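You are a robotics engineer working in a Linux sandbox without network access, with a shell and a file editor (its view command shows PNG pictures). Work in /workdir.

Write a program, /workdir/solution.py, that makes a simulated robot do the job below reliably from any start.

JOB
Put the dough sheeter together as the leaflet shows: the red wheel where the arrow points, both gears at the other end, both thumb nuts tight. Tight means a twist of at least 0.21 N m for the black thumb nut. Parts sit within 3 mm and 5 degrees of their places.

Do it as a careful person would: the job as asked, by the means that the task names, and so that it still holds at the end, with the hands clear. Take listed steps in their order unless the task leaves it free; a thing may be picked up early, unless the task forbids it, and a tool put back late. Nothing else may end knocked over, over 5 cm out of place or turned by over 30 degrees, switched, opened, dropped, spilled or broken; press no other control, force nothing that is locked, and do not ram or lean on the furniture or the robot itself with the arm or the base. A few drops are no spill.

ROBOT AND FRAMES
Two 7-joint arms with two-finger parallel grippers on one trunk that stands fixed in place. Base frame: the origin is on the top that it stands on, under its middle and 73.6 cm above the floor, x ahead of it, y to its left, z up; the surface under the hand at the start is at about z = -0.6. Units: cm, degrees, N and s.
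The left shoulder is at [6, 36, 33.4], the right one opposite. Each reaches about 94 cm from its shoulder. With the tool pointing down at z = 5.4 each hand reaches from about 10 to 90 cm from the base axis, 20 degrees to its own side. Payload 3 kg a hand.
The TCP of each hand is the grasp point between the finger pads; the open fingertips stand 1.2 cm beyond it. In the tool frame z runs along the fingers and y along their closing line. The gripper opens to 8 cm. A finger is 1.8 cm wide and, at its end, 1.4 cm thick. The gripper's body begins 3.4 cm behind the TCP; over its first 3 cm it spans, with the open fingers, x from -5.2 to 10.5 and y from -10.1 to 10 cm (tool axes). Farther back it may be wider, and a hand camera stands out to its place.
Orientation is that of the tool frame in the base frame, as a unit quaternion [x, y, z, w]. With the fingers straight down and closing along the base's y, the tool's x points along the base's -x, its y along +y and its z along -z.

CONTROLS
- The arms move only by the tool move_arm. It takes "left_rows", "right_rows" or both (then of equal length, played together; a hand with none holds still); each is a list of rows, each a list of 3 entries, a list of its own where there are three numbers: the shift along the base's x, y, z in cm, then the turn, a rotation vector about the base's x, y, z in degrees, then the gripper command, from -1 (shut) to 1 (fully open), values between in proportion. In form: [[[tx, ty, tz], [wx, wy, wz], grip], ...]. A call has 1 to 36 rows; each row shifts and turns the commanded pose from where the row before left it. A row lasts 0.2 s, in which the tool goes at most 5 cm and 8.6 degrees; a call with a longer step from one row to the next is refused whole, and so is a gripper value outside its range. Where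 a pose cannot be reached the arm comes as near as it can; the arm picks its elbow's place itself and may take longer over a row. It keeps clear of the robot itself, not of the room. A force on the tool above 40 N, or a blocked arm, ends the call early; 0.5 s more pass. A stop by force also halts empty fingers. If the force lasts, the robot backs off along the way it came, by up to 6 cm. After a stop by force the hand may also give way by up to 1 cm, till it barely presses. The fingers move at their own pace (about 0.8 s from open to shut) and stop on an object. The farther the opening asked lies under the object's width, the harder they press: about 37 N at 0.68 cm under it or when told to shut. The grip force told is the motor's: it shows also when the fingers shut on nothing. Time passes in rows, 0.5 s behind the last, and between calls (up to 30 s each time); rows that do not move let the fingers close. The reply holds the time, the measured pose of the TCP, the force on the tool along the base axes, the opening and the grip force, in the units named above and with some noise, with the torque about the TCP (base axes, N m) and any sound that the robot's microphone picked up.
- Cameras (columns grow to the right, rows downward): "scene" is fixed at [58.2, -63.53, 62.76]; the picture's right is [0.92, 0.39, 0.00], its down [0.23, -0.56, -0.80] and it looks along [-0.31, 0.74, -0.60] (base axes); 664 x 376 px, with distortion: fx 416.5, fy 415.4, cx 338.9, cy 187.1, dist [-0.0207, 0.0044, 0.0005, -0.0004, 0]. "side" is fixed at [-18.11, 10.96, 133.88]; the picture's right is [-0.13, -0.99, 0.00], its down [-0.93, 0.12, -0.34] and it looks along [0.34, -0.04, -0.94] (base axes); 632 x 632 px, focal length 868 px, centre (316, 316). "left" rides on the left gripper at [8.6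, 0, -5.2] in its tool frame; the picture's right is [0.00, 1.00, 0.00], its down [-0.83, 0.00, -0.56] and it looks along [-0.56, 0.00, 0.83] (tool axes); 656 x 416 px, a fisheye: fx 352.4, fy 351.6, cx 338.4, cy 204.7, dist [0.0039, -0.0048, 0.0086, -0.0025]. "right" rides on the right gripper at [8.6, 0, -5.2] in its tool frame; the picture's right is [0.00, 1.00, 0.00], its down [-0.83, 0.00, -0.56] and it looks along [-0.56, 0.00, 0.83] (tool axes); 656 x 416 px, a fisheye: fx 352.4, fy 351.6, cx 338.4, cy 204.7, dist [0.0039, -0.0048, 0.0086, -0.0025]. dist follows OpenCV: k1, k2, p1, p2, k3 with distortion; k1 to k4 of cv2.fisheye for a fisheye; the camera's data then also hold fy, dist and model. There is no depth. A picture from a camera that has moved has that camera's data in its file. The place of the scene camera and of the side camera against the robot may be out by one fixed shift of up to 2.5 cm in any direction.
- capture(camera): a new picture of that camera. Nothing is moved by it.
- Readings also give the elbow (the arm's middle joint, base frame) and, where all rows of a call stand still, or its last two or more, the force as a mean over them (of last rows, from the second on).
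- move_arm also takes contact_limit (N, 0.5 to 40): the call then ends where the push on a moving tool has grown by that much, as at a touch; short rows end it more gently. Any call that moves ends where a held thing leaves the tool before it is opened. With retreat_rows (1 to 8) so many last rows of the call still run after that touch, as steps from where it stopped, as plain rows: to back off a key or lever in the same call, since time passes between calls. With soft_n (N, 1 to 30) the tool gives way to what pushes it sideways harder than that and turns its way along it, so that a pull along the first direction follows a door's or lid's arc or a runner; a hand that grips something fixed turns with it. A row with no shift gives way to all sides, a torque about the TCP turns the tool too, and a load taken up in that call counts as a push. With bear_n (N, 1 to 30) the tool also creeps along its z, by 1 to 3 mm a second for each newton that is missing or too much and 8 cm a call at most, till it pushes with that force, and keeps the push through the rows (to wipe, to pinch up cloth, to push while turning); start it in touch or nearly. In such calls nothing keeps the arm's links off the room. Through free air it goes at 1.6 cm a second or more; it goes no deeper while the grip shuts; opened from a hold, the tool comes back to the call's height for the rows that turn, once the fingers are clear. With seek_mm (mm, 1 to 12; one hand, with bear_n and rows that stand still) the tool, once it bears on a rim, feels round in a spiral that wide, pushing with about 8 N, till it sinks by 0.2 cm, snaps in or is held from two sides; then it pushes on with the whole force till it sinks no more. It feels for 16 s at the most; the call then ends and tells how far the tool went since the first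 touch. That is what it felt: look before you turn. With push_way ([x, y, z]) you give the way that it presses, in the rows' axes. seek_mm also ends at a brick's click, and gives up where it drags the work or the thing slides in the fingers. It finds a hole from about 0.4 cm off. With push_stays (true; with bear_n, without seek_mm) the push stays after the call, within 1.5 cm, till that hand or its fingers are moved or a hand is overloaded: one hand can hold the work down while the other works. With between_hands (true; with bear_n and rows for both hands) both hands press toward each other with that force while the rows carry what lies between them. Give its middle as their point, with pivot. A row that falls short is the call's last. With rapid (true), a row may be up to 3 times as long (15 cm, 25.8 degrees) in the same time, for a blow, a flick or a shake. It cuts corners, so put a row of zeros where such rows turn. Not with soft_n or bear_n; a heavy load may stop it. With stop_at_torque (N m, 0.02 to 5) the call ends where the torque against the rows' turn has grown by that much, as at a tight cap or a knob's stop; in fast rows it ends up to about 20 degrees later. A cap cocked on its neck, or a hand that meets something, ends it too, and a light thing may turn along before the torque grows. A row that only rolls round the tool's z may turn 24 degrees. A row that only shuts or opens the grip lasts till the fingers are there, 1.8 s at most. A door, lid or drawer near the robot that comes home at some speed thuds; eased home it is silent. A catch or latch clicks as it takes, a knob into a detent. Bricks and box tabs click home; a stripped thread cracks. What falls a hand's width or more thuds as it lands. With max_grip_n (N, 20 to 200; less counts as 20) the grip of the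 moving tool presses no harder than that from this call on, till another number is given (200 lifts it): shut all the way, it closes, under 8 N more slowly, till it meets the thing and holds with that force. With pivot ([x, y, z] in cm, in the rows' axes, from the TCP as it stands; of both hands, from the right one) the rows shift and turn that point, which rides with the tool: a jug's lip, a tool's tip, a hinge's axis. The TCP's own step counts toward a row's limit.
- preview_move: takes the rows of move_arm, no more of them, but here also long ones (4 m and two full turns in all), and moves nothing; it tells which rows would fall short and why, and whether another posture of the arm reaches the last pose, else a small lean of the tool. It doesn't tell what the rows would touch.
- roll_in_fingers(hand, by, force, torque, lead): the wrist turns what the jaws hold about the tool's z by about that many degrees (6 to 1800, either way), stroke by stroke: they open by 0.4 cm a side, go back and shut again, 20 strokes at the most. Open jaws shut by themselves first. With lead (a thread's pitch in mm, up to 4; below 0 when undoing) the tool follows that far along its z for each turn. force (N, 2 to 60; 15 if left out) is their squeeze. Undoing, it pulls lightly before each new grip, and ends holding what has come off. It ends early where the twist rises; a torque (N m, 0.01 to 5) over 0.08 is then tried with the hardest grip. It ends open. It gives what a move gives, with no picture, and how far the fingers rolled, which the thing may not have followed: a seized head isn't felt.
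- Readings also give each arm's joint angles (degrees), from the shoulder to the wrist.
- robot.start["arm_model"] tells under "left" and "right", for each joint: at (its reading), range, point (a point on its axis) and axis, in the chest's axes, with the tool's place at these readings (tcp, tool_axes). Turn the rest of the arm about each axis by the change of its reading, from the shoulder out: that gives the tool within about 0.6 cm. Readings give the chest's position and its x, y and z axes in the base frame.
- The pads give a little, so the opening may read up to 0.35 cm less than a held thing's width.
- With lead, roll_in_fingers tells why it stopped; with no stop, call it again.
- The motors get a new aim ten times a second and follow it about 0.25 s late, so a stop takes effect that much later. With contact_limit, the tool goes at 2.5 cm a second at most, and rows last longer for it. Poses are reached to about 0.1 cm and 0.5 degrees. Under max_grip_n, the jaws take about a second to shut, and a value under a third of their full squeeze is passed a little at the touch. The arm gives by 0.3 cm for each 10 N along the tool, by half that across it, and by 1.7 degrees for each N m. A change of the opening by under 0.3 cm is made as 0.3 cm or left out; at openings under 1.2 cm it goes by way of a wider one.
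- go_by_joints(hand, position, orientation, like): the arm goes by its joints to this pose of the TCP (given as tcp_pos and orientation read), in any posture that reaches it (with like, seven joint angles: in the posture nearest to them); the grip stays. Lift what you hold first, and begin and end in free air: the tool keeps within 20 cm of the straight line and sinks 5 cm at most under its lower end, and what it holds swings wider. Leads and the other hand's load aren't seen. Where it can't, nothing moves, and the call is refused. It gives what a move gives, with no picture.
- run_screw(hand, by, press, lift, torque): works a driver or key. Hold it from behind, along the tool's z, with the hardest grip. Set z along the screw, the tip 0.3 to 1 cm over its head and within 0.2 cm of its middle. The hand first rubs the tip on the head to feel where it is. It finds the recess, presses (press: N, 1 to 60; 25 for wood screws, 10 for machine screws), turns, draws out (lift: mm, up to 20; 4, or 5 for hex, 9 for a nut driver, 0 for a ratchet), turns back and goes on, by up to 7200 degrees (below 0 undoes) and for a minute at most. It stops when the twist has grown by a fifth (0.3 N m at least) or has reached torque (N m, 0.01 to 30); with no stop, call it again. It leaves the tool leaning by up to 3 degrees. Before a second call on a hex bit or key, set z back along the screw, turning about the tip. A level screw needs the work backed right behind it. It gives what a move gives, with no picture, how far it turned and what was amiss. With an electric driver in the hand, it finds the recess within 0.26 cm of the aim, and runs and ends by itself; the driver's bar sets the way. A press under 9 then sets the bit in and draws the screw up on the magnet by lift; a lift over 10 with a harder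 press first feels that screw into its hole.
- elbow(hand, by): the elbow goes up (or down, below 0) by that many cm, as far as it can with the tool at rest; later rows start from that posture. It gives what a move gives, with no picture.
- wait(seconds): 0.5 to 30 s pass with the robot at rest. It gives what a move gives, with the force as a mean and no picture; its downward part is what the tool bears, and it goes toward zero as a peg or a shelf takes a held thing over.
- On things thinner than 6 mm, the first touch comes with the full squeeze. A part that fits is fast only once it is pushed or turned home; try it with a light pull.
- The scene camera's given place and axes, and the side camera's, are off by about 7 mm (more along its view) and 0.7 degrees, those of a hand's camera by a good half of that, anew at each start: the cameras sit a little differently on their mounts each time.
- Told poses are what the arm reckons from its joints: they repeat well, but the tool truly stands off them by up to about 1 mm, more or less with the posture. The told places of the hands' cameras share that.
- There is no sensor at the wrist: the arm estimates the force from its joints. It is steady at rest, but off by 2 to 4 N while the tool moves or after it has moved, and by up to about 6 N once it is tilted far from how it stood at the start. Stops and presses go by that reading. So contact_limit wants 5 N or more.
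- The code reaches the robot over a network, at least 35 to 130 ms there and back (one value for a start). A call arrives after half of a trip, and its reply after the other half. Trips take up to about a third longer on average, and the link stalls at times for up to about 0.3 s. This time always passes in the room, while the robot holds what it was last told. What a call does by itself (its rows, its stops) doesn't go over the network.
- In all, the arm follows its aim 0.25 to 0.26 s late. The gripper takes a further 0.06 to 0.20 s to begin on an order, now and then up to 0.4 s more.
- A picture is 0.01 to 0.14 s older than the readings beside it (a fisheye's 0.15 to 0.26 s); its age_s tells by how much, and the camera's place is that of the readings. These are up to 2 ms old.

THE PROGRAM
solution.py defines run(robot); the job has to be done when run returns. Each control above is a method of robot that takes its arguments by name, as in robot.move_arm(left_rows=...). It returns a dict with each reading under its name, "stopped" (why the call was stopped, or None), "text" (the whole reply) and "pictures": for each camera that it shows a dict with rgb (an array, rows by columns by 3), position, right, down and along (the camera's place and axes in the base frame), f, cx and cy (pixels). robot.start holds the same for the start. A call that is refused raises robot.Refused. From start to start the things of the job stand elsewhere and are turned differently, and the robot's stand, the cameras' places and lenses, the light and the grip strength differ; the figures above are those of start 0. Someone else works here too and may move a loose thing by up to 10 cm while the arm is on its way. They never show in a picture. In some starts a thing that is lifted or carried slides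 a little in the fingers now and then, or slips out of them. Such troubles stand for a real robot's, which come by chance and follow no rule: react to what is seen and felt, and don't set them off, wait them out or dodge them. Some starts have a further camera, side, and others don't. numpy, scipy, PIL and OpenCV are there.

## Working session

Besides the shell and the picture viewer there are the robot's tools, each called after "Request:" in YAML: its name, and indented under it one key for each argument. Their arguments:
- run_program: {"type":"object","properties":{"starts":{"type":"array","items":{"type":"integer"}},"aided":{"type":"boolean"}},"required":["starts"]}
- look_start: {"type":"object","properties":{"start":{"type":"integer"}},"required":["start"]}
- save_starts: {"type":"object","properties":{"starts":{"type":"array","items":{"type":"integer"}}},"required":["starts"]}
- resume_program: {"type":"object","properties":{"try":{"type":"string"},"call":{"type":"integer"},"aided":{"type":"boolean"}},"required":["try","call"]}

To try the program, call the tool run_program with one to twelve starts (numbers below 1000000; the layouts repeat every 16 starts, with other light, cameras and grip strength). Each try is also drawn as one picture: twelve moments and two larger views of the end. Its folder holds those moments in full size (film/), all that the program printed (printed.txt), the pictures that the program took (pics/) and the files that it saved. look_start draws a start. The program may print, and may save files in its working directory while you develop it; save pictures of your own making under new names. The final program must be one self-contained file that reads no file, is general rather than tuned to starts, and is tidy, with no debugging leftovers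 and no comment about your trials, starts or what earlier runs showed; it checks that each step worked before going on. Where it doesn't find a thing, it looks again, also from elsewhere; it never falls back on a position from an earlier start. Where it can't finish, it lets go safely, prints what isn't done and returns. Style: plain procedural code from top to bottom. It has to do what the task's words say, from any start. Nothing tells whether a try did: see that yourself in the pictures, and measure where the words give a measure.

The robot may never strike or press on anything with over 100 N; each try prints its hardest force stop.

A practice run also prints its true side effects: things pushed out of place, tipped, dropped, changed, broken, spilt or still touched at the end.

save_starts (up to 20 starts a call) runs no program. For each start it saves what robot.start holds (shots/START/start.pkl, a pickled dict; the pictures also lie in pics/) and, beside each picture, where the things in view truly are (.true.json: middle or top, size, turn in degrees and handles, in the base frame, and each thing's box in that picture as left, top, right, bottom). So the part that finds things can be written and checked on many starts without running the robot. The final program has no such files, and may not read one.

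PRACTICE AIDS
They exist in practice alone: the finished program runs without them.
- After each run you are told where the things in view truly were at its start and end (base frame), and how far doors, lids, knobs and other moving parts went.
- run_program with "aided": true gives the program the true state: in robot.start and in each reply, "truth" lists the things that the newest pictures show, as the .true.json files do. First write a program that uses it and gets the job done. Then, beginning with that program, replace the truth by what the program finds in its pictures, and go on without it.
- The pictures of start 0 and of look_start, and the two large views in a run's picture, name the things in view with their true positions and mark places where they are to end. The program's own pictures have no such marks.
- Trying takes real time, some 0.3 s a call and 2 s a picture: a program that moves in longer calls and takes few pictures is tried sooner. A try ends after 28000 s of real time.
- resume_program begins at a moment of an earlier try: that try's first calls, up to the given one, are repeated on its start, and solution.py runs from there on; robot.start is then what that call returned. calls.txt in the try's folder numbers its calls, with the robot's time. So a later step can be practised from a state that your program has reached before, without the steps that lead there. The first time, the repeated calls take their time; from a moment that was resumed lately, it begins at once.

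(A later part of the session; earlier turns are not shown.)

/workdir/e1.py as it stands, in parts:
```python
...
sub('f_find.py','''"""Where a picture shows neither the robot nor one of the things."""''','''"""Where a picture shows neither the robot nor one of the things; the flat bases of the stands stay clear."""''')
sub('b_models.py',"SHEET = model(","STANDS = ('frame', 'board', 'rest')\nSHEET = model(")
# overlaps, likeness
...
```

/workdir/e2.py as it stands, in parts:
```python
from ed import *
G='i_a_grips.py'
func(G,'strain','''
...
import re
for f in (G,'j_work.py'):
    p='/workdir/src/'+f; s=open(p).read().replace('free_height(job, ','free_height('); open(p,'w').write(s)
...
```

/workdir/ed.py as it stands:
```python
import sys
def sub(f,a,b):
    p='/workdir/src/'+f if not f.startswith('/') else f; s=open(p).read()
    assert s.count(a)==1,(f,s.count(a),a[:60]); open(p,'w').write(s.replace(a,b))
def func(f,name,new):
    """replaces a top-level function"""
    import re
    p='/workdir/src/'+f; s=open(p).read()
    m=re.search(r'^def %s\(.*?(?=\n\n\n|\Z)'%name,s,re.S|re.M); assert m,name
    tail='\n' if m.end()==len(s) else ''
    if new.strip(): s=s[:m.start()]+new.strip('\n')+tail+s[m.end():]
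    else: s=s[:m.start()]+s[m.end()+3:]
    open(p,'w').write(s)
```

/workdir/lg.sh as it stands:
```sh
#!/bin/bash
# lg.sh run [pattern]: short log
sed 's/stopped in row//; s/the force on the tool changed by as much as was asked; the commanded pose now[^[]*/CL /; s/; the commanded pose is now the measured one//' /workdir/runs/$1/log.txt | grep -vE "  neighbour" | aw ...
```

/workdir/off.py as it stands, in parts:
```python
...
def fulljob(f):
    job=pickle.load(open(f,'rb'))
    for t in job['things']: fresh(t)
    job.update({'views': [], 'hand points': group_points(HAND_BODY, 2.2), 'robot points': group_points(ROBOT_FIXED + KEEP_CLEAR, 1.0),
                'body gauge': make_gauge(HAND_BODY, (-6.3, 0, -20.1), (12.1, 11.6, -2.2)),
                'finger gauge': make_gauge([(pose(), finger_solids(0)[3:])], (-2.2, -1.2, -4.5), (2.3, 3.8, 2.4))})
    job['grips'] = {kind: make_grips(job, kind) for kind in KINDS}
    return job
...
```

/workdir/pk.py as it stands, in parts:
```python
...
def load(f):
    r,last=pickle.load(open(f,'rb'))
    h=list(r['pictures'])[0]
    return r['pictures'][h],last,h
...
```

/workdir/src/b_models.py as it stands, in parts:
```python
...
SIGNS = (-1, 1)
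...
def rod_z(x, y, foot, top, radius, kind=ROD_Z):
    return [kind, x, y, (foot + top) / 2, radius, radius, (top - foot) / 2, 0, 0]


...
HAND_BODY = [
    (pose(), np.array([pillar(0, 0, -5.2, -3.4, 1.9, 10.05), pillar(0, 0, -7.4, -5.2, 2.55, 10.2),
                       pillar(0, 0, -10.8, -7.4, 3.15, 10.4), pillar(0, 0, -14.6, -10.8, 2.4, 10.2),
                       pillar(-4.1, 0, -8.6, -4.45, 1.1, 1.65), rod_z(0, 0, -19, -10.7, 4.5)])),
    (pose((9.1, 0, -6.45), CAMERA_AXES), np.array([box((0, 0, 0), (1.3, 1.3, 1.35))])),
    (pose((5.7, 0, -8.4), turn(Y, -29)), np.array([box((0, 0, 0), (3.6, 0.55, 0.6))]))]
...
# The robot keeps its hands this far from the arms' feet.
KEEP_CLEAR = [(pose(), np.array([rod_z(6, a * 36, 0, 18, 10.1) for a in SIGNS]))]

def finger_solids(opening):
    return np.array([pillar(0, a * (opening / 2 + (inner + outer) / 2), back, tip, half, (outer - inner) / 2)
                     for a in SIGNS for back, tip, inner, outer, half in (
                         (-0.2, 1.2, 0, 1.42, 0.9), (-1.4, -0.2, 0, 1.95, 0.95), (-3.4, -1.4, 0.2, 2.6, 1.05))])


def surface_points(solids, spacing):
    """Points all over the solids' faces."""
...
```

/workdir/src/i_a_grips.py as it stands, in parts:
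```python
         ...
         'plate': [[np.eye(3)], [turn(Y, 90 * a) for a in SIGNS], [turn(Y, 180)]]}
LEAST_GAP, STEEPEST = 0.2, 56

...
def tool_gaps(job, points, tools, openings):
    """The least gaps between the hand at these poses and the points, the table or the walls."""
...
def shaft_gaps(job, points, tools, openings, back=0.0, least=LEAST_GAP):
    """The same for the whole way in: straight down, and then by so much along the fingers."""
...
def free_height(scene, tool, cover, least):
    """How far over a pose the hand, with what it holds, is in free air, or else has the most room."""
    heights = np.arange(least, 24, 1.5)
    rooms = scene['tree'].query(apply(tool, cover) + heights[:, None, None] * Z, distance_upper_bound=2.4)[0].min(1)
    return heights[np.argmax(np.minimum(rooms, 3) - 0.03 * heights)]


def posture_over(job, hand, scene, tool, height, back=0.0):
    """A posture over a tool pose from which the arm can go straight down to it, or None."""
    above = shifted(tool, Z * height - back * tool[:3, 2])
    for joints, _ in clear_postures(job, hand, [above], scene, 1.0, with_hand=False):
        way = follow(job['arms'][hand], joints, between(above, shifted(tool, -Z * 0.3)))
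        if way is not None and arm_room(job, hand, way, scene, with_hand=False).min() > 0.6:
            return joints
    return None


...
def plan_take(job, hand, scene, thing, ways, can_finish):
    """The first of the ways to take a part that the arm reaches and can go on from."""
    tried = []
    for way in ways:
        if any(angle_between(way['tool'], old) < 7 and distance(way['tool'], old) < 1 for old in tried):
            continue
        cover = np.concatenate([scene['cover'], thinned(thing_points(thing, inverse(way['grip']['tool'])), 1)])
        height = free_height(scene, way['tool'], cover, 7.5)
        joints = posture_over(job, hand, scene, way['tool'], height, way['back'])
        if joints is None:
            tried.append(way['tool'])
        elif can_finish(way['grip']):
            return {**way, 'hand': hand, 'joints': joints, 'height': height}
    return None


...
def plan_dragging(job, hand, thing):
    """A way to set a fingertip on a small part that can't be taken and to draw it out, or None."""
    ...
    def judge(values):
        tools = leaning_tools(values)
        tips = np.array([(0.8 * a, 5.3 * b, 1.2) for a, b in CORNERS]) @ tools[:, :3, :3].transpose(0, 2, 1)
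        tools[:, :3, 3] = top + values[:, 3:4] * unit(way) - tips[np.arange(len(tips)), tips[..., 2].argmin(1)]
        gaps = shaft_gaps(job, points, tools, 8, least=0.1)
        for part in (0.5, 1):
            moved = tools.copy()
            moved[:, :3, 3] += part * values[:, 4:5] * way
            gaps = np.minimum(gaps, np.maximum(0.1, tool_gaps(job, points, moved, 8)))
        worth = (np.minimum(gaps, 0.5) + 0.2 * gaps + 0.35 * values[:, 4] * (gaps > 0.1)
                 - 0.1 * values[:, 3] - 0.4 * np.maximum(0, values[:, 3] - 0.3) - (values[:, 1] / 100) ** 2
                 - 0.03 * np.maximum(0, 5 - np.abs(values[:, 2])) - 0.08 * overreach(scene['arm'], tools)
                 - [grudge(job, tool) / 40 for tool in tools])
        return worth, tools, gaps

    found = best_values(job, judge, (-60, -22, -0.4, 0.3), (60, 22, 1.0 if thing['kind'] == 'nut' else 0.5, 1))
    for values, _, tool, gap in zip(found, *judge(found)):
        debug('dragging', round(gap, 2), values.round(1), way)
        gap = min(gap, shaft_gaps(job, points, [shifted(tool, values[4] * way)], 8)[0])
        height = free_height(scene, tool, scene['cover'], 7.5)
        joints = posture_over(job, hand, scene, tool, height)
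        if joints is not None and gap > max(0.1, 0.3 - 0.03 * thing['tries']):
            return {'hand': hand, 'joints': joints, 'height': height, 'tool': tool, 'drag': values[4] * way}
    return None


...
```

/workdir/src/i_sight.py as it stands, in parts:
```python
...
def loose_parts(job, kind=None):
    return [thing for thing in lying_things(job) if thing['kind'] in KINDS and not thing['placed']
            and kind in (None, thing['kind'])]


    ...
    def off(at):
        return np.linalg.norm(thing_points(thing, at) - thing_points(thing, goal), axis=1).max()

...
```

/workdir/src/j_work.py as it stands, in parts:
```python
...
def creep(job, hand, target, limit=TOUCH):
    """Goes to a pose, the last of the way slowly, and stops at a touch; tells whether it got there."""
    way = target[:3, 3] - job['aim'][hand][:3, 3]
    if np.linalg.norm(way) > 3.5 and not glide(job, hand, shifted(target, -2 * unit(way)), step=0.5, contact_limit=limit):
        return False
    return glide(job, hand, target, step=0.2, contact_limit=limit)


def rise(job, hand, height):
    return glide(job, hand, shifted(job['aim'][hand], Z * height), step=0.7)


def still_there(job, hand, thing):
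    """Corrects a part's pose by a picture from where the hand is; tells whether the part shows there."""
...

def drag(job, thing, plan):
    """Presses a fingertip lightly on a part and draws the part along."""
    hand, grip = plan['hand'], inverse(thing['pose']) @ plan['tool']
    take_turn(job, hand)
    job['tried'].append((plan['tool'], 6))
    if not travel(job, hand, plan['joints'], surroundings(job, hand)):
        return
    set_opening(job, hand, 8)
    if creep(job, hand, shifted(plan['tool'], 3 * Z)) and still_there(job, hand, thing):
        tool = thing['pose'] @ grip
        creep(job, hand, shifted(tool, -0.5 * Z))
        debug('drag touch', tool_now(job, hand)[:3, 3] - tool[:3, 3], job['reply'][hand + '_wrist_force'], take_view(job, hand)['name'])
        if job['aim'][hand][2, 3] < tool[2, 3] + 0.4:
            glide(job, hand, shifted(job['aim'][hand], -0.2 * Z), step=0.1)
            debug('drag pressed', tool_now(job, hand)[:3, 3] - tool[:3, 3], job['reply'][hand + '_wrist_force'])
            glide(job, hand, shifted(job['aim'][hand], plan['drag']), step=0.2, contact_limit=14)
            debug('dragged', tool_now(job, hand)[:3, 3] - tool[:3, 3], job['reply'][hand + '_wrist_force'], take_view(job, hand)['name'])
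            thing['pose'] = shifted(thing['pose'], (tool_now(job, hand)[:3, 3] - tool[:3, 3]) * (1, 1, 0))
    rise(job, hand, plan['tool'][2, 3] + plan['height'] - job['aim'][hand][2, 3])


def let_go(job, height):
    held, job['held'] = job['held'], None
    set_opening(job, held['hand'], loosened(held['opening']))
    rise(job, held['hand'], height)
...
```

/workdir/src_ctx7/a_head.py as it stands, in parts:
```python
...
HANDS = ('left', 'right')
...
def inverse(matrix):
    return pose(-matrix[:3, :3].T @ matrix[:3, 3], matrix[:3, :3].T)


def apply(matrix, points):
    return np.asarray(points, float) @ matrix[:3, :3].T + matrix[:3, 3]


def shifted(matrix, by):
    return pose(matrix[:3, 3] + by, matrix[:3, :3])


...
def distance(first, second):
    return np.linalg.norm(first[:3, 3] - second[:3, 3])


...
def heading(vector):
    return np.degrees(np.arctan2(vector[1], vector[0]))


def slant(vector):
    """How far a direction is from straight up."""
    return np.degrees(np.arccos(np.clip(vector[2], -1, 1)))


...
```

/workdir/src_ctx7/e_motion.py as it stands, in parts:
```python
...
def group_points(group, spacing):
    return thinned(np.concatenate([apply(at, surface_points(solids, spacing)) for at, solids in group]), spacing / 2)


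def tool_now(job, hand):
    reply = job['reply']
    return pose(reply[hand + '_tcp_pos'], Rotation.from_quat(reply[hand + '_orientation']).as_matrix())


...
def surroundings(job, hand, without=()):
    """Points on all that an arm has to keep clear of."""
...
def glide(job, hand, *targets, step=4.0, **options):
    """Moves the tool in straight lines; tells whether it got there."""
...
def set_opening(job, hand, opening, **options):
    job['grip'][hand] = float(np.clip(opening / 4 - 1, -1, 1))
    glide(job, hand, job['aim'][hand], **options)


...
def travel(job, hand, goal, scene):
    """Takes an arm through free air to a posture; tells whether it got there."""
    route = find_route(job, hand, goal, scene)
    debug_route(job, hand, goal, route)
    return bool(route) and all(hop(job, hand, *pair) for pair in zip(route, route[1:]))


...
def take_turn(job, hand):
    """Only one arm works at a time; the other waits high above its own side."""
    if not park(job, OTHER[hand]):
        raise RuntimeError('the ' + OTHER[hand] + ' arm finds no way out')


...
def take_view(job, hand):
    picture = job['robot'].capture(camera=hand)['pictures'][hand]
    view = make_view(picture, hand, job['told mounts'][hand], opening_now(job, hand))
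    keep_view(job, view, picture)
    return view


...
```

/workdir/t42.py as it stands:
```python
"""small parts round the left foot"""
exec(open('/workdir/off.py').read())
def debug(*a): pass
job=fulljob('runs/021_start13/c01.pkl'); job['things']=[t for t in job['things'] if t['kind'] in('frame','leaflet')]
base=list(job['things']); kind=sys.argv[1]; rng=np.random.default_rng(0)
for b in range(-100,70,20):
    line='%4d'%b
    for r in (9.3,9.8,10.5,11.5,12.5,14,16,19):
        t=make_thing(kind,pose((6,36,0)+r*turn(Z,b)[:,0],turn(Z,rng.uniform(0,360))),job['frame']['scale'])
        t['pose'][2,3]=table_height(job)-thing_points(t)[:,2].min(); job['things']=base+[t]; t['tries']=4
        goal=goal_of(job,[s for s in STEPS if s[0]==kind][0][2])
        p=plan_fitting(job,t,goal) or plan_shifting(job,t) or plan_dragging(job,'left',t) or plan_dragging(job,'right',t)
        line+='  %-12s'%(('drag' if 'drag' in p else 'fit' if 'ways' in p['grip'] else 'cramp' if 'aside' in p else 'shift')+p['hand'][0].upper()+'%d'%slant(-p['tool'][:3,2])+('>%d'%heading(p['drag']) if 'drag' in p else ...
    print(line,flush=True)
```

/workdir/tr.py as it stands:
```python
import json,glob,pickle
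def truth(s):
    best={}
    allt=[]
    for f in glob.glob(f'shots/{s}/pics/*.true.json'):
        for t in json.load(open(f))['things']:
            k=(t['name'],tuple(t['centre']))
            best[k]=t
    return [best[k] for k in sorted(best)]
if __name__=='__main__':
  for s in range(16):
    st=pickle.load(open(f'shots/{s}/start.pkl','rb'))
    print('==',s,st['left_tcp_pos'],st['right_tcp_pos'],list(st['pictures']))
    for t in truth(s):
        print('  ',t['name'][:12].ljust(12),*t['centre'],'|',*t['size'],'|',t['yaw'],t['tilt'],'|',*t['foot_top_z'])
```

```bash
cd /workdir && export OMP_NUM_THREADS=1 && python3 - <<'E'
exec(open('/workdir/off.py').read())
import re
o=pickle.load(open('runs/024_start4/guard.pkl','rb'))
body=group_points(HAND_BODY,0.8)
rows=[]
for op,far,away,text in o:
    m=re.search(r'\(row (\d+): ([^;]*); short by ([\d.]+)',text)
    if not m: print(op,'none',np.hypot(*(shifted(far,-8.75*away)[:2,3]-(6,36)))); continue
    n=int(m.group(1))
    if n<=1: continue
    at=shifted(far,-(0.25*(n-1)-float(m.group(3)))*away)
    r=lambda P: np.hypot(*(apply(at,P)[:,:2]-(6,36)).T).min()
    rows.append((op,heading(away),slant(-at[:3,2]),at[2,0],at[2,3],r(np.zeros((1,3))),r(surface_points(finger_solids(op),0.5)),r(surface_points(finger_solids(8),0.5)),r(body),m.group(2)[-12:]))
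for r in sorted(rows): print('%.1f b%4.0f tilt%3.0f xz%5.1f z%4.1f tcp %.1f fing %.1f fing8 %.1f body %.1f %s'%r)
E
```

```text
0.0 b -81 tilt 40 xz -0.6 z 1.9 tcp 11.5 fing 10.1 fing8 10.8 body 10.4 robot's body
0.0 b -79 tilt 40 xz -0.6 z 2.0 tcp 11.5 fing 10.0 fing8 10.7 body 10.4 robot's body
0.0 b -78 tilt 50 xz -0.7 z 2.0 tcp 10.3 fing 8.8 fing8 9.5 body 10.2 robot's body
0.0 b -75 tilt 50 xz -0.7 z 2.3 tcp 10.8 fing 9.3 fing8 9.6 body 10.4 robot's body
0.0 b -74 tilt 40 xz  0.6 z 2.0 tcp 14.7 fing 13.2 fing8 13.5 body 10.4 robot's body
0.0 b -72 tilt 40 xz  0.6 z 2.0 tcp 14.7 fing 13.2 fing8 13.5 body 10.4 robot's body
0.0 b -71 tilt 50 xz -0.8 z 2.1 tcp 10.5 fing 9.0 fing8 9.8 body 10.5 robot's body
0.0 b -70 tilt 60 xz -0.9 z 2.0 tcp 10.0 fing 8.5 fing8 9.0 body 11.2 robot's body
0.0 b -70 tilt 60 xz  0.9 z 2.1 tcp 11.1 fing 9.4 fing8 9.5 body 10.1 robot's body
0.0 b -70 tilt 60 xz  0.9 z 2.0 tcp 10.9 fing 9.3 fing8 9.7 body 10.1 robot's body
0.0 b -65 tilt 50 xz  0.8 z 2.0 tcp 12.9 fing 11.4 fing8 11.7 body 10.4 robot's body
0.0 b -65 tilt 50 xz -0.7 z 1.8 tcp 10.7 fing 9.1 fing8 9.5 body 10.6 robot's body
0.0 b -63 tilt 60 xz -0.9 z 2.0 tcp 10.0 fing 8.5 fing8 9.2 body 11.3 robot's body
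0.0 b -62 tilt 60 xz -0.9 z 2.0 tcp 10.2 fing 8.7 fing8 9.3 body 11.4 robot's body
0.0 b -61 tilt 40 xz -0.6 z 1.9 tcp 11.6 fing 10.2 fing8 10.8 body 10.5 robot's body
0.0 b -59 tilt 60 xz  0.8 z 1.8 tcp 11.0 fing 9.5 fing8 10.1 body 10.2 robot's body
0.0 b -58 tilt 60 xz -0.9 z 2.1 tcp 10.2 fing 8.7 fing8 9.3 body 11.4 robot's body
0.0 b -55 tilt 40 xz  0.6 z 2.1 tcp 14.7 fing 13.2 fing8 13.4 body 10.4 robot's body
0.0 b -54 tilt 60 xz  0.9 z 2.0 tcp 11.0 fing 9.5 fing8 10.3 body 10.3 robot's body
0.0 b -52 tilt 60 xz  0.8 z 1.8 tcp 10.9 fing 9.4 fing8 10.0 body 10.2 robot's body
0.0 b -52 tilt 40 xz -0.6 z 1.9 tcp 11.7 fing 10.1 fing8 10.3 body 10.4 robot's body
0.0 b -51 tilt 40 xz -0.6 z 2.0 tcp 11.8 fing 10.3 fing8 10.9 body 10.4 robot's body
0.0 b -50 tilt 40 xz  0.6 z 2.0 tcp 14.7 fing 13.2 fing8 13.6 body 10.4 robot's body
0.0 b -48 tilt 40 xz  0.6 z 2.1 tcp 15.0 fing 13.4 fing8 13.5 body 10.4 robot's body
0.0 b -47 tilt 60 xz  0.9 z 2.0 tcp 11.0 fing 9.5 fing8 10.3 body 10.3 robot's body
0.0 b -46 tilt 60 xz  0.9 z 1.9 tcp 11.1 fing 9.5 fing8 9.8 body 10.2 robot's body
0.0 b -41 tilt 50 xz  0.8 z 2.0 tcp 12.9 fing 11.4 fing8 11.9 body 10.4 robot's body
0.0 b -40 tilt 50 xz -0.7 z 2.1 tcp 10.5 fing 9.0 fing8 9.6 body 10.5 robot's body
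0.0 b -37 tilt 50 xz -0.8 z 1.9 tcp 10.4 fing 8.9 fing8 9.3 body 10.4 robot's body
0.0 b -34 tilt 50 xz  0.7 z 1.9 tcp 12.9 fing 11.3 fing8 11.5 body 10.3 robot's body
0.0 b -27 tilt 60 xz  0.9 z 2.0 tcp 10.9 fing 9.4 fing8 9.8 body 10.1 robot's body
0.0 b -27 tilt 60 xz -0.9 z 2.0 tcp 10.0 fing 8.6 fing8 9.4 body 11.3 robot's body
0.0 b -26 tilt 40 xz -0.6 z 2.0 tcp 11.6 fing 10.0 fing8 10.3 body 10.4 robot's body
0.0 b -26 tilt 60 xz -0.8 z 2.0 tcp 10.5 fing 9.1 fing8 9.7 body 11.7 robot's body
0.0 b -24 tilt 40 xz  0.6 z 2.0 tcp 14.6 fing 13.0 fing8 13.2 body 10.2 robot's body
0.0 b -23 tilt 50 xz  0.8 z 1.9 tcp 12.9 fing 11.4 fing8 12.1 body 10.3 robot's body
0.0 b -23 tilt 60 xz -0.9 z 2.1 tcp 10.2 fing 8.7 fing8 9.5 body 11.4 robot's body
3.5 b -87 tilt 50 xz -0.8 z 2.0 tcp 10.3 fing 8.7 fing8 9.1 body 10.3 robot's body
3.5 b -87 tilt 40 xz -0.6 z 2.0 tcp 11.4 fing 9.9 fing8 10.3 body 10.2 robot's body
3.5 b -86 tilt 50 xz  0.8 z 2.0 tcp 12.8 fing 11.4 fing8 11.9 body 10.2 robot's body
3.5 b -73 tilt 40 xz  0.6 z 2.0 tcp 14.6 fing 13.1 fing8 13.4 body 10.3 robot's body
3.5 b -73 tilt 50 xz -0.7 z 1.3 tcp 10.4 fing 8.9 fing8 9.4 body 10.3 robot's body
3.5 b -73 tilt 60 xz  0.9 z 2.0 tcp 11.0 fing 9.5 fing8 10.0 body 10.2 robot's body
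3.5 b -70 tilt 60 xz -0.9 z 2.2 tcp 10.2 fing 8.4 fing8 8.6 body 11.1 robot's body
3.5 b -69 tilt 50 xz -0.8 z 2.4 tcp 10.6 fing 8.8 fing8 8.9 body 10.3 robot's body
3.5 b -68 tilt 60 xz  0.8 z 2.5 tcp 11.2 fing 9.6 fing8 9.8 body 10.2 robot's body
3.5 b -68 tilt 60 xz  0.9 z 2.0 tcp 10.9 fing 9.5 fing8 10.1 body 10.1 robot's body
3.5 b -66 tilt 60 xz  0.9 z 2.0 tcp 11.0 fing 9.4 fing8 9.8 body 10.2 robot's body
3.5 b -64 tilt 40 xz  0.6 z 2.0 tcp 14.8 fing 13.2 fing8 13.5 body 10.4 robot's body
3.5 b -61 tilt 50 xz  0.8 z 1.9 tcp 12.9 fing 11.3 fing8 11.5 body 10.3 robot's body
3.5 b -60 tilt 40 xz -0.6 z 1.5 tcp 11.7 fing 10.3 fing8 10.7 body 10.4 robot's body
3.5 b -60 tilt 40 xz  0.6 z 1.9 tcp 14.7 fing 13.2 fing8 13.6 body 10.4 robot's body
3.5 b -59 tilt 40 xz -0.6 z 1.9 tcp 11.6 fing 10.0 fing8 10.3 body 10.4 robot's body
3.5 b -56 tilt 50 xz -0.8 z 2.0 tcp 10.7 fing 8.9 fing8 9.0 body 10.5 robot's body
3.5 b -56 tilt 40 xz  0.6 z 2.0 tcp 14.8 fing 13.3 fing8 13.7 body 10.4 robot's body
3.5 b -52 tilt 50 xz -0.8 z 2.3 tcp 11.0 fing 8.8 fing8 8.8 body 10.4 robot's body
3.5 b -50 tilt 40 xz -0.6 z 2.0 tcp 11.5 fing 10.1 fing8 10.4 body 10.4 robot's body
3.5 b -47 tilt 50 xz -0.8 z 2.0 tcp 10.3 fing 9.0 fing8 9.6 body 10.4 robot's body
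3.5 b -46 tilt 40 xz  0.6 z 1.9 tcp 14.7 fing 12.9 fing8 13.0 body 10.3 robot's body
3.5 b -45 tilt 60 xz -0.9 z 2.0 tcp 10.6 fing 8.8 fing8 8.9 body 11.6 robot's body
3.5 b -43 tilt 40 xz -0.6 z 2.2 tcp 11.9 fing 10.0 fing8 10.1 body 10.4 robot's body
3.5 b -37 tilt 60 xz  0.9 z 2.0 tcp 11.0 fing 9.6 fing8 10.1 body 10.2 robot's body
3.5 b -36 tilt 60 xz  0.9 z 2.0 tcp 11.3 fing 9.4 fing8 9.5 body 10.3 robot's body
3.5 b -35 tilt 60 xz  0.9 z 1.8 tcp 10.9 fing 9.3 fing8 9.4 body 10.1 robot's body
3.5 b -33 tilt 40 xz -0.6 z 2.3 tcp 11.7 fing 10.2 fing8 10.4 body 10.4 robot's body
3.5 b -32 tilt 60 xz -0.9 z 2.0 tcp 9.8 fing 8.2 fing8 8.5 body 10.9 robot's body
3.5 b -32 tilt 40 xz -0.6 z 2.3 tcp 11.7 fing 10.1 fing8 10.3 body 10.3 robot's body
3.5 b -32 tilt 40 xz -0.6 z 2.5 tcp 11.8 fing 10.2 fing8 10.4 body 10.3 robot's body
3.5 b -31 tilt 50 xz  0.7 z 2.5 tcp 13.5 fing 11.5 fing8 11.4 body 10.3 robot's body
3.5 b -31 tilt 60 xz  0.9 z 2.0 tcp 11.1 fing 9.3 fing8 9.3 body 10.2 robot's body
3.5 b -31 tilt 60 xz  0.9 z 2.1 tcp 11.3 fing 9.2 fing8 9.2 body 10.1 robot's body
3.5 b -26 tilt 60 xz -0.9 z 2.0 tcp 10.2 fing 8.8 fing8 9.4 body 11.5 robot's body
3.5 b -26 tilt 50 xz  0.8 z 2.0 tcp 13.1 fing 10.9 fing8 10.9 body 10.3 robot's body
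3.5 b -21 tilt 50 xz -0.8 z 1.9 tcp 10.4 fing 8.7 fing8 9.0 body 10.3 robot's body
8.0 b -88 tilt 40 xz -0.6 z 2.5 tcp 12.2 fing 9.8 fing8 9.8 body 10.4 robot's body
8.0 b -84 tilt 40 xz -0.6 z 2.6 tcp 11.8 fing 9.8 fing8 9.8 body 10.1 robot's body
8.0 b -83 tilt 50 xz -0.7 z 3.0 tcp 11.8 fing 8.7 fing8 8.7 body 10.5 robot's body
8.0 b -79 tilt 40 xz  0.6 z 2.0 tcp 14.7 fing 13.6 fing8 13.6 body 10.4 robot's body
8.0 b -78 tilt 50 xz -0.8 z 2.1 tcp 11.3 fing 8.6 fing8 8.6 body 10.7 robot's body
8.0 b -70 tilt 60 xz  0.9 z 2.8 tcp 11.9 fing 9.5 fing8 9.5 body 10.3 robot's body
8.0 b -68 tilt 40 xz  0.6 z 2.3 tcp 14.9 fing 12.7 fing8 12.7 body 10.2 robot's body
8.0 b -67 tilt 40 xz  0.6 z 2.0 tcp 14.6 fing 13.6 fing8 13.6 body 10.3 robot's body
8.0 b -63 tilt 50 xz -0.8 z 2.0 tcp 10.2 fing 9.4 fing8 9.4 body 10.3 robot's body
8.0 b -63 tilt 50 xz -0.8 z 1.3 tcp 11.1 fing 8.7 fing8 8.7 body 10.9 robot's body
8.0 b -61 tilt 60 xz -0.9 z 2.4 tcp 11.5 fing 8.5 fing8 8.5 body 11.8 robot's body
8.0 b -60 tilt 60 xz  0.9 z 2.0 tcp 11.1 fing 10.0 fing8 10.0 body 10.3 robot's body
8.0 b -58 tilt 50 xz -0.8 z 2.0 tcp 10.3 fing 9.4 fing8 9.4 body 10.3 robot's body
8.0 b -55 tilt 60 xz -0.8 z 1.1 tcp 11.4 fing 8.6 fing8 8.6 body 12.1 robot's body
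8.0 b -54 tilt 60 xz  0.9 z 2.6 tcp 11.6 fing 9.4 fing8 9.4 body 10.2 robot's body
8.0 b -54 tilt 40 xz  0.6 z 2.0 tcp 14.8 fing 13.2 fing8 13.2 body 10.4 robot's body
8.0 b -53 tilt 50 xz  0.7 z 2.0 tcp 13.1 fing 12.0 fing8 12.0 body 10.3 robot's body
8.0 b -52 tilt 60 xz  0.9 z 2.2 tcp 11.6 fing 9.0 fing8 9.0 body 10.3 robot's body
8.0 b -51 tilt 50 xz -0.7 z 2.0 tcp 10.5 fing 9.5 fing8 9.5 body 10.4 robot's body
8.0 b -48 tilt 50 xz -0.8 z 2.0 tcp 10.5 fing 9.7 fing8 9.7 body 10.5 robot's body
8.0 b -47 tilt 50 xz -0.8 z 2.0 tcp 10.8 fing 8.7 fing8 8.7 body 10.5 robot's body
8.0 b -37 tilt 50 xz  0.7 z 2.8 tcp 13.4 fing 11.5 fing8 11.5 body 10.3 robot's body
8.0 b -36 tilt 60 xz  0.8 z 4.0 tcp 12.7 fing 10.1 fing8 10.1 body 10.2 robot's body
8.0 b -34 tilt 50 xz  0.7 z 2.0 tcp 12.9 fing 11.9 fing8 11.9 body 10.3 robot's body
8.0 b -33 tilt 60 xz  0.8 z 3.1 tcp 12.0 fing 9.5 fing8 9.5 body 10.2 robot's body
8.0 b -30 tilt 60 xz  0.8 z 2.0 tcp 11.2 fing 10.4 fing8 10.4 body 10.3 robot's body
8.0 b -30 tilt 40 xz  0.6 z 1.8 tcp 14.3 fing 11.8 fing8 11.8 body 10.1 robot's body
8.0 b -26 tilt 50 xz -0.8 z 1.3 tcp 11.5 fing 8.8 fing8 8.8 body 11.2 robot's body
8.0 b -26 tilt 50 xz  0.7 z 0.9 tcp 12.4 fing 10.2 fing8 10.2 body 10.3 robot's body
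8.0 b -24 tilt 60 xz -0.8 z 0.7 tcp 11.2 fing 8.8 fing8 8.8 body 12.2 robot's body
8.0 b -24 tilt 40 xz -0.6 z 2.3 tcp 11.9 fing 10.0 fing8 10.0 body 10.4 robot's body
8.0 b -23 tilt 40 xz  0.6 z 2.8 tcp 15.3 fing 12.5 fing8 12.5 body 10.2 robot's body
8.0 b -23 tilt 60 xz -0.9 z 2.5 tcp 10.9 fing 8.6 fing8 8.6 body 11.5 robot's body
8.0 b -23 tilt 40 xz  0.6 z 2.3 tcp 14.7 fing 13.0 fing8 13.0 body 10.2 robot's body
```

```bash
cd /workdir && export OMP_NUM_THREADS=1 && python3 - <<'E'
from ed import *
sub('b_models.py',"[rod_z(6, a * 36, 0, 18, 10.1) for a in SIGNS]","[rod_z(6, a * 36, *zone) for a in SIGNS for zone in ((0, 4.5, 8.9), (4.5, 18, 10.25))]")
sub('i_a_grips.py',"(-60, -22, -0.4, 0.3), (60, 22,","(-66, -22, -0.4, 0.3), (66, 22,")
E
sed -i 's/for r in (9.3,9.8,10.5,11.5,12.5,14,16,19)/for r in (8.9,9.3,9.8,10.5,11.5)/; s/range(-100,70,20)/range(-100,70,30)/' t42.py
(timeout 570 python3 t42.py nut > v/o0.txt &  timeout 570 python3 t42.py block > v/o1.txt; wait); cat v/o0.txt v/o1.txt; python3 rs.py 021_start4 17
```

```text
-100  -             -             -             dragL56>-90   dragL55>-90 
 -70  -             -             -             dragL59>-59   crampR53    
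 -40  -             -             -             dragL60>-59   crampR36    
 -10  -             -             -             crampL55      crampR32    
  20  -             -             -             dragL64>-14   crampR34    
  50  -             -             -             dragL63>14    dragL54>14  
-100  -             -             -             dragL64>-90   crampR33    
 -70  -             -             -             crampR55      crampR55    
 -40  -             -             -             dragL63>-59   crampR35    
 -10  -             -             -             crampL54      crampR33    
  20  -             -             -             dragL66>-14   crampR36    
  50  -             -             -             -             dragL57>14  
built 2535
try 021_start4 call 632 clock 1314.7 1314.7
```

```bash
cd /workdir && export OMP_NUM_THREADS=1 && cat > t43.py <<'E'
exec(open('/workdir/off.py').read())
job=fulljob('runs/021_start4/c23.pkl'); t=loose_parts(job,'nut')[0]; print(t['pose'][:3,3],t['tries']); t['tries']=4; job['tried']=[]
for hand in HANDS:
    p=plan_dragging(job,hand,t); print(hand,p and (p['joints'],p['tool'][:3,3],p['drag']))
E
python3 t43.py
```

```text
[13.78 30.23  0.06] 5
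dragging 0.1 [335.8  54.5  -9.6   0.1   0.3] [ 2.5  -4.33  0.  ]
dragging 0.08 [340.5  56.6 -18.2  -0.3   0.4] [ 2.5  -4.33  0.  ]
dragging 0.1 [332.9  55.  -11.    0.1   0.9] [ 2.5  -4.33  0.  ]
dragging 0.1 [334.1  54.9  -9.6   0.2   0.6] [ 2.5  -4.33  0.  ]
dragging 0.07 [314.   54.9   5.   -0.1   0.4] [ 2.5  -4.33  0.  ]
dragging 0.09 [328.8  55.4 -22.    0.3   0.8] [ 2.5  -4.33  0.  ]
dragging 0.07 [-24.1  53.9  -4.9   0.2   0.5] [ 2.5  -4.33  0.  ]
dragging 0.07 [-43.9  56.4  22.    0.1   0.8] [ 2.5  -4.33  0.  ]
left None
dragging 0.1 [132.3 -40.6 -16.1   0.3   0.7] [ 2.5  -4.33  0.  ]
dragging 0.08 [137.2 -40.1 -15.    0.2   0.5] [ 2.5  -4.33  0.  ]
dragging 0.08 [137.3 -39.  -14.9   0.3   0.9] [ 2.5  -4.33  0.  ]
dragging 0.1 [144.1 -41.2  20.    0.3   0.7] [ 2.5  -4.33  0.  ]
dragging 0.1 [146.8 -41.1  20.6   0.3   0.4] [ 2.5  -4.33  0.  ]
dragging 0.05 [156.7 -39.4   9.6   0.3   0.8] [ 2.5  -4.33  0.  ]
dragging 0.06 [140.8 -41.3  15.3   0.3   1. ] [ 2.5  -4.33  0.  ]
dragging 0.09 [346.5  47.8  -4.6   0.2   0.9] [ 2.5  -4.33  0.  ]
right None
```

```bash
cd /workdir && export OMP_NUM_THREADS=1 && python3 - <<'E'
from ed import *
sub('i_a_grips.py',"""        gaps = shaft_gaps(job, points, tools, 8, least=0.1)
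        for part in (0.5, 1):
            moved = tools.copy()
            moved[:, :3, 3] += part * values[:, 4:5] * way
            gaps = np.minimum(gaps, np.maximum(0.1, tool_gaps(job, points, moved, 8)))
        worth = (np.minimum(gaps, 0.5) + 0.2 * gaps + 0.35 * values[:, 4] * (gaps > 0.1)""","""        gaps, moved = np.ones(len(tools)), tools.copy()
        for part, up in ((0, 0), (0, HOVER), (0.5, 0), (1, 0)):
            moved[:, :3, 3] = tools[:, :3, 3] + part * values[:, 4:5] * way + up * Z
            gaps = np.minimum(gaps, tool_gaps(job, points, moved, 8))
        free = gaps > 0.1
        gaps[free] = np.clip(shaft_gaps(job, points, moved[free], 8, least=0.1), 0.1, gaps[free])
        worth = (np.minimum(gaps, 0.5) + 0.2 * gaps + 0.35 * values[:, 4] * (gaps > 0.1)""")
sub('i_a_grips.py',"""        gap = min(gap, shaft_gaps(job, points, [shifted(tool, values[4] * way)], 8)[0])
        height = free_height(scene, tool, scene['cover'], 7.5)
        joints = posture_over(job, hand, scene, tool, height)
        if joints is not None and gap > max(0.1, 0.3 - 0.03 * thing['tries']):
            return {'hand': hand, 'joints': joints, 'height': height, 'tool': tool, 'drag': values[4] * way}
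""","""        pull = values[4] * way
        height = free_height(scene, shifted(tool, pull), scene['cover'], 7.5)
        joints = posture_over(job, hand, scene, tool, height, pull)
        if joints is not None and gap > max(0.11, 0.3 - 0.03 * thing['tries']):
            return {'hand': hand, 'joints': joints, 'height': height, 'tool': tool, 'pull': pull}
""")
sub('i_a_grips.py','''def posture_over(job, hand, scene, tool, height, back=0.0):
    """A posture over a tool pose from which the arm can go straight down to it, or None."""
    above = shifted(tool, Z * height - back * tool[:3, 2])''','''def posture_over(job, hand, scene, tool, height, aside=0.0):
    """A posture over a tool pose from which the arm can go straight down to it, or None."""
    above = shifted(tool, Z * height + aside)''')
sub('i_a_grips.py',"height, way['back'])","height, -way['back'] * way['tool'][:3, 2])")
sub('i_a_grips.py',"LEAST_GAP, STEEPEST = 0.2, 56","LEAST_GAP, STEEPEST, HOVER = 0.2, 56, 0.7")
func('j_work.py','drag','''
def drag(job, thing, plan):
    """Reaches in over a part, presses a fingertip lightly on it and draws it back the same way."""
    hand, grip = plan['hand'], inverse(thing['pose']) @ plan['tool']
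    take_turn(job, hand)
    job['tried'].append((plan['tool'], 6))
    if not travel(job, hand, plan['joints'], surroundings(job, hand)):
        return
    set_opening(job, hand, 8)
    end = shifted(plan['tool'], plan['pull'] + HOVER * Z)
    if creep(job, hand, shifted(end, 2 * Z)) and still_there(job, hand, thing) and creep(job, hand, end):
        tool = thing['pose'] @ grip
        if creep(job, hand, shifted(tool, HOVER * Z)):
            creep(job, hand, shifted(tool, -0.5 * Z))
            debug('drag touch', tool_now(job, hand)[:3, 3] - tool[:3, 3], job['reply'][hand + '_wrist_force'], take_view(job, hand)['name'])
        if distance(job['aim'][hand], tool) < 0.55:
            glide(job, hand, shifted(job['aim'][hand], -0.2 * Z), step=0.1)
            debug('drag pressed', tool_now(job, hand)[:3, 3] - tool[:3, 3], job['reply'][hand + '_wrist_force'])
            glide(job, hand, shifted(job['aim'][hand], plan['pull']), step=0.2, contact_limit=14)
            debug('dragged', tool_now(job, hand)[:3, 3] - tool[:3, 3], job['reply'][hand + '_wrist_force'], take_view(job, hand)['name'])
            thing['pose'] = shifted(thing['pose'], (tool_now(job, hand)[:3, 3] - tool[:3, 3]) * (1, 1, 0))
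        glide(job, hand, shifted(job['aim'][hand], Z * (end[2, 3] - job['aim'][hand][2, 3])), end, step=0.3)
    rise(job, hand, plan['tool'][2, 3] + plan['height'] - job['aim'][hand][2, 3])
''')
E
sed -i "s/'drag'\]/'pull']/g; s/'drag' in p/'pull' in p/g" t42.py t43.py
python3 t43.py | grep -v dragging
(timeout 500 python3 t42.py nut > v/o0.txt &  timeout 500 python3 t42.py block > v/o1.txt; wait); cat v/o0.txt v/o1.txt; python3 rs.py 021_start4 17
```

```text
[13.78 30.23  0.06] 5
left (array([ 47.1 ,   6.82,   0.  , 159.89,  14.77,  71.2 ,   0.37]), array([11.73, 25.08,  2.5 ]), array([ 2.34, -4.06,  0.  ]))
right (array([ 67.02,  31.51,   0.  , 119.08,  80.16,  64.12,  44.86]), array([11.83, 25.31,  3.13]), array([ 2.5 , -4.33,  0.  ]))
-100  -             -             -             -             crampR33    
 -70  dragL65>-59   dragL66>-45   dragL59>-59   dragL53>-59   crampR33    
 -40  dragL63>-59   dragL58>-59   dragL62>-59   dragL53>-59   crampR37    
 -10  dragL57>-45   dragL62>-45   dragL60>-45   crampR55      crampR32    
  20  dragR67>-30   dragL64>-30   dragL62>-14   crampL55      crampR33    
  50  dragL63>0     -             dragL62>0     -             -           
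-100  -             -             -             -             crampR36    
 -70  -             -             dragL66>-59   crampR55      crampR36    
 -40  -             -             dragL66>-59   dragL55>-59   crampR36    
 -10  -             -             dragL66>-45   crampR37      crampR34    
  20  -             -             dragL65>-14   crampL54      crampR36    
  50  -             -             -             -             -           
built 2539
try 021_start4 call 632 clock 1314.7 1314.7
```

Request:
resume_program:
  try: "021_start4"
  call: 632

```text
start 4: the program ran to its end; ended at 1729 s after 194 calls; force stops 0; side effects: none; picture: runs/025_start4/film.png
truly, at the start (base frame, cm): wheel roller middle [32.7, -41.1, 2.2], turned 149.0 degrees; plain roller middle [36.7, -24.9, 4.2], turned -58.0 degrees; brass block middle [29.1, 6.5, 1.2], turned 15.0 degrees; brass block middle [15.1, 3.0, 0.4], turned 5.0 degrees; brass block middle [45.8, 12.1, 0.4], turned -26.0 degrees; brass block middle [35.6, -0.7, 1.2], turned 168.0 degrees; green bridge middle [37.6, 25.2, 2.4], turned -85.0 degrees; white feed plate middle [47.6, 27.6, 0.5], turned 98.0 degrees; white feed plate middle [59.4, -29.9, 0.5], turned -42.0 degrees; black thumb nut middle [12.3, 24.7, 0.1], turned 15.0 degrees; black thumb nut middle [19.2, -8.8, 0.1], turned -115.0 degrees; leaflet middle [63.0, 0.7, 12.2], turned -84.0 degrees; roller rest middle [33.2, -27.9, 1.8], turned -58.0 degrees
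truly, at the end (base frame, cm): wheel roller middle [36.1, -2.9, 4.7], turned -85.0 degrees; plain roller middle [36.0, -0.8, 8.9], turned -85.0 degrees; brass block middle [35.4, 5.6, 10.9], turned -85.0 degrees; brass block middle [36.6, -8.7, 6.8], turned 95.0 degrees; brass block middle [35.4, 5.6, 6.8], turned 95.0 degrees; brass block middle [36.6, -8.7, 10.9], turned -85.0 degrees; green bridge middle [36.0, -1.5, 13.5], turned -85.0 degrees; white feed plate middle [30.1, -2.1, 7.2], turned -85.0 degrees; white feed plate middle [42.0, -1.0, 7.2], turned -85.0 degrees; black thumb nut middle [38.6, -8.5, 13.7], turned 86.0 degrees; black thumb nut middle [20.8, -3.3, 0.1], turned -115.0 degrees
Not done: thumb nut.
```

```bash
cd /workdir && ./lg.sh 025_start4 | head -90
```

```text
[ 715    4] == checkpoint 18 step 8 clock 1217.9 MB 143
[ 740   10] inspect nut ['v175', 'v176', 'v177'] 0.47 [12.23 24.7   0.12] [-0.13 -0.12  0.08] [-0.05  0.08  1.  ]
[ 751   22] cramped 1.28 0.6 0.62 [ 95.9 -20.2   0.   -0.5   1.6   1.5   7.6]
[ 752   22] plan nut right shift -1.3 tilt 20 [ 0.11 -0.85  1.36] 7.6 15.0 0
[ 765   23] still there v178 0.56 1.0 [0.1  0.11 0.  ] 0.1
[ 770   23] still there v179 0.35 1.0 [ 0.07 -0.29  0.  ] 0.0
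[ 772   23] take right True [-0.07 -0.11 -0.05]
[ 774   23] closed 2.74 2.54 [-1.4, 2.0, 0.5] 44.3
[ 780   23] lifted 2.74 [0.3, 1.8, -1.2] [-0.18, -0.01, 0.1]
[ 781   23] seat v180 0.65 [-0.44  0.01  0.26] [ 2.16  4.89 -0.31]
[ 792   23] laid [18.    5.    0.07] [-0.    0.06 -0.16]
[ 795   23] == checkpoint 19 step 8 clock 1308.8 MB 166
[ 801   24] inspect nut ['v181', 'v182'] 0.54 [18.08  5.13 -0.  ] [ 0.08  0.13 -0.07] [-0.08  0.02  1.  ]
[ 802   24] plan nut right exact 7.0 tilt 5 [0.   0.   1.15] 4.8 7.5 0
[ 806   24] still there v183 0.48 1.0 [ 0.02 -0.02  0.  ] 0.1
[ 809   24] still there v184 0.43 1.0 [0.01 0.08 0.  ] 0.2
[ 811   24] take right True [ 0.05 -0.02 -0.03]
[ 812   24] closed 2.85 2.79 [1.2, 2.9, 0.5] 45.0
[ 816   24] lifted 2.85 [0.7, 2.0, 0.1] [-0.14, 0.07, 0.05]
[ 817   24] seat v185 0.57 [ 0.06 -0.02  0.04] [ 0.41 -2.33  0.  ]
[ 824   24] put in nut height 4.5 entry 1.27 short 0 tilt 2 [ 39.53  -6.98   0.   150.34   3.9   36.62  81.54]
[ 825   24] seat v186 0.66 [-0.01  0.    0.01] [ 0.04 -0.39  0.  ]
[ 825   24] frame v186 0.45 [ 0.05  0.05 -0.  ] [0.04 0.   0.13]
[ 830   24] seat v187 0.65 [-0.01 -0.    0.01] [ 0.04 -0.08  0.  ]
[ 830   24] frame v187 0.45 [ 0.04  0.02 -0.01] [ 0.05 -0.01  0.15]
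[ 834   24]   ! start_thread glide right  12 (right hand): CL [38.69 -8.52 15.45] off [-0.02  0.13  0.22] 0.3 F [1.2, 1.4, -1.1] w 2.85
[ 834   24] touch [0.01 0.02 0.74]
[ 842   24] bear -220 [38.63 -8.41 13.98] [-0.9, 1.0, 8.8] [-0.07, -0.17, -0.04] None
[ 850   24] bear 200 [38.58 -8.47 13.9 ] [-2.4, -0.3, 8.1] [-0.18, 0.08, 0.25] None
[ 896   25] rolled 720.0 None v188 0.11 0.56 [ 0.04 -0.05  0.37] [ 24.2  -0.3  16.  151.9   0.1  27.7  65.1]
[ 942   25] rolled 720.0 None v189 0.12 0.48 [ 0.05 -0.04  0.1 ] [ 21.9   0.2  18.3 150.7   0.   30.   65.5]
[ 997   25]   ! put_in run_down right the twist at the wrist rose to the torque asked for [38.62 -8.45 14.44] off [0. 0. 0.] 0.0 F [-0.2, 1.1, -0.1] w 4.44
[ 998   25] rolled 475.0 the twist at the wrist rose to the torque asked for v190 0 0.47 [ 0.05 -0.08  0.03] [ 21.    0.1  19.2 151.5  -0.4  28.1  22.8]
[1005   25] twists 0.18 [0.26 0.48 0.42 0.58]
[1012   25] seated ['v191', 'v192'] 0.53 [ 0.08 -0.05  0.03] 0.24
[1012   25] == checkpoint 20 step 9 clock 1549.7 MB 166
[1020   26] inspect plate ['v193', 'v194'] 0.66 [47.55 27.54 -0.76] [ 0.1   0.06 -0.03] [ 0. -0.  1.]
[1021   26] plan plate left exact 7.1 tilt 10 [5.29 0.16 2.45] 2.5 7.5 0
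[1024   27] still there v195 0.59 0.98 [-0.03 -0.07 -0.  ] 0.1
[1027   27] still there v196 0.67 0.91 [-0.01 -0.01 -0.01] 0.1
[1029   27] take left True [ 0.09 -0.03  0.03]
[1029   27] closed 0.41 0.48 [-0.5, 1.5, 1.0] 44.9
[1033   27] lifted 0.41 [-0.3, 1.1, -2.0] [0.0, 0.01, 0.06]
[1034   27] seat v197 0.58 [-0.09 -0.09 -0.  ] [ 0.32  0.52 -0.1 ]
[1039   27] put in plate height 10.5 entry 0.64 short 0 tilt 10 [  55.58  -11.63    0.    157.47  -16.33   30.09 -105.8 ]
[1040   27] seat v198 0.69 [0.   0.02 0.02] [-0.02 -0.3  -0.12]
[1040   27] frame v198 0.59 [-0.03 -0.   -0.02] [ 0.   -0.    0.17]
[1046   27] seat v199 0.69 [0. 0. 0.] [-0.01 -0.02 -0.05]
[1046   27] frame v199 0.0 [-0. -0.  0.] [ 0. -0. -0.]
[1052   27] push (0, 0) [ 0.05  0.02 -0.01] [-1.5, 4.8, 6.0] [-0.17, -0.11, 0.11] v200
[1060   27] seated ['v201', 'v202'] 0.49 [-0.06 -0.06  0.14] 0.24
[1060   27] == checkpoint 21 step 10 clock 1611.2 MB 166
[1068   28] inspect plate ['v203', 'v204'] 0.68 [ 59.44 -29.91  -0.66] [-0.05 -0.04  0.1 ] [ 0. -0.  1.]
[1068   28] plan plate right exact 7.1 tilt 10 [5.29 0.16 2.45] 2.5 7.5 0
[1071   29] still there v205 0.71 1.0 [ 0.02 -0.12 -0.02] 0.3
[1074   29] still there v206 0.75 1.0 [ 0.02 -0.   -0.01] 0.1
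[1076   29] take right True [ 0.02 -0.02 -0.05]
[1077   29] closed 0.41 0.48 [0.4, 1.8, -1.1] 45.0
[1080   29] lifted 0.41 [0.4, 1.2, -0.7] [-0.16, -0.04, 0.24]
[1081   29] seat v207 0.66 [ 0.01 -0.04  0.05] [ 0.23  0.6  -0.1 ]
[1084   29] put in plate height 10.5 entry 0.64 short 0 tilt 10 [ 37.7    3.33   0.   136.27   7.13  48.64  27.85]
[1085   29] seat v208 0.63 [0.01 0.   0.03] [-0.02 -0.27 -0.16]
[1085   29] frame v208 0.47 [ 0.05 -0.05  0.01] [-0.01 -0.    0.17]
[1092   29] seat v209 0.92 [ 0. -0.  0.] [ 0.    0.02 -0.  ]
[1092   29] frame v209 0.0 [ 0. -0.  0.] [ 0. -0. -0.]
[1097   29] push (0, 0) [0.05 0.03 0.04] [0.5, 0.6, 4.6] [-0.22, 0.17, 0.28] v210
[1105   29] seated ['v211', 'v212'] 0.65 [0.1  0.07 0.05] 0.16
[1132   31] last look wheel roller 0.54 [-0.03  0.01 -0.01] 0.71274704
[1133   31] last look plain roller 0.49 [0.08 0.06 0.02] 0.34510192
[1133   31] last look bridge 0.49 [-0.03  0.01  0.03] 0.91867876
[1133   31] last look plate 0.68 [0.04 0.08 0.12] 0.78725505
[1133   31] last look plate 0.57 [ 0.01 -0.08  0.08] 0.95548373
[1133   31] last look block 0.55 [ 0.05  0.01 -0.06] None
[1133   31] last look block 0.47 [0.01 0.09 0.04] 0.7920028
[1133   31] last look block 0.49 [0.01 0.08 0.02] None
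[1133   31] last look block 0.54 [ 0.02  0.04 -0.03] 0.8414751
[1133   31] last look nut 0.15 [0.08 0.29 0.14] 0.17710213
[1139   32] seated ['v219', 'v220'] 0.19 [0.01 0.06 0.01] 0.09
[1144   32] seated ['v219', 'v220', 'v221', 'v222'] 0.18 [-0.03  0.05 -0.01] 0.11
[1144   33] seated? 0.18 [-0.03  0.05 -0.01] 0.11
[1144   33] last look nut 0.52 [ 0.03  0.02 -0.04] 0.91457367
```

View /workdir/runs/025_start4/film.png

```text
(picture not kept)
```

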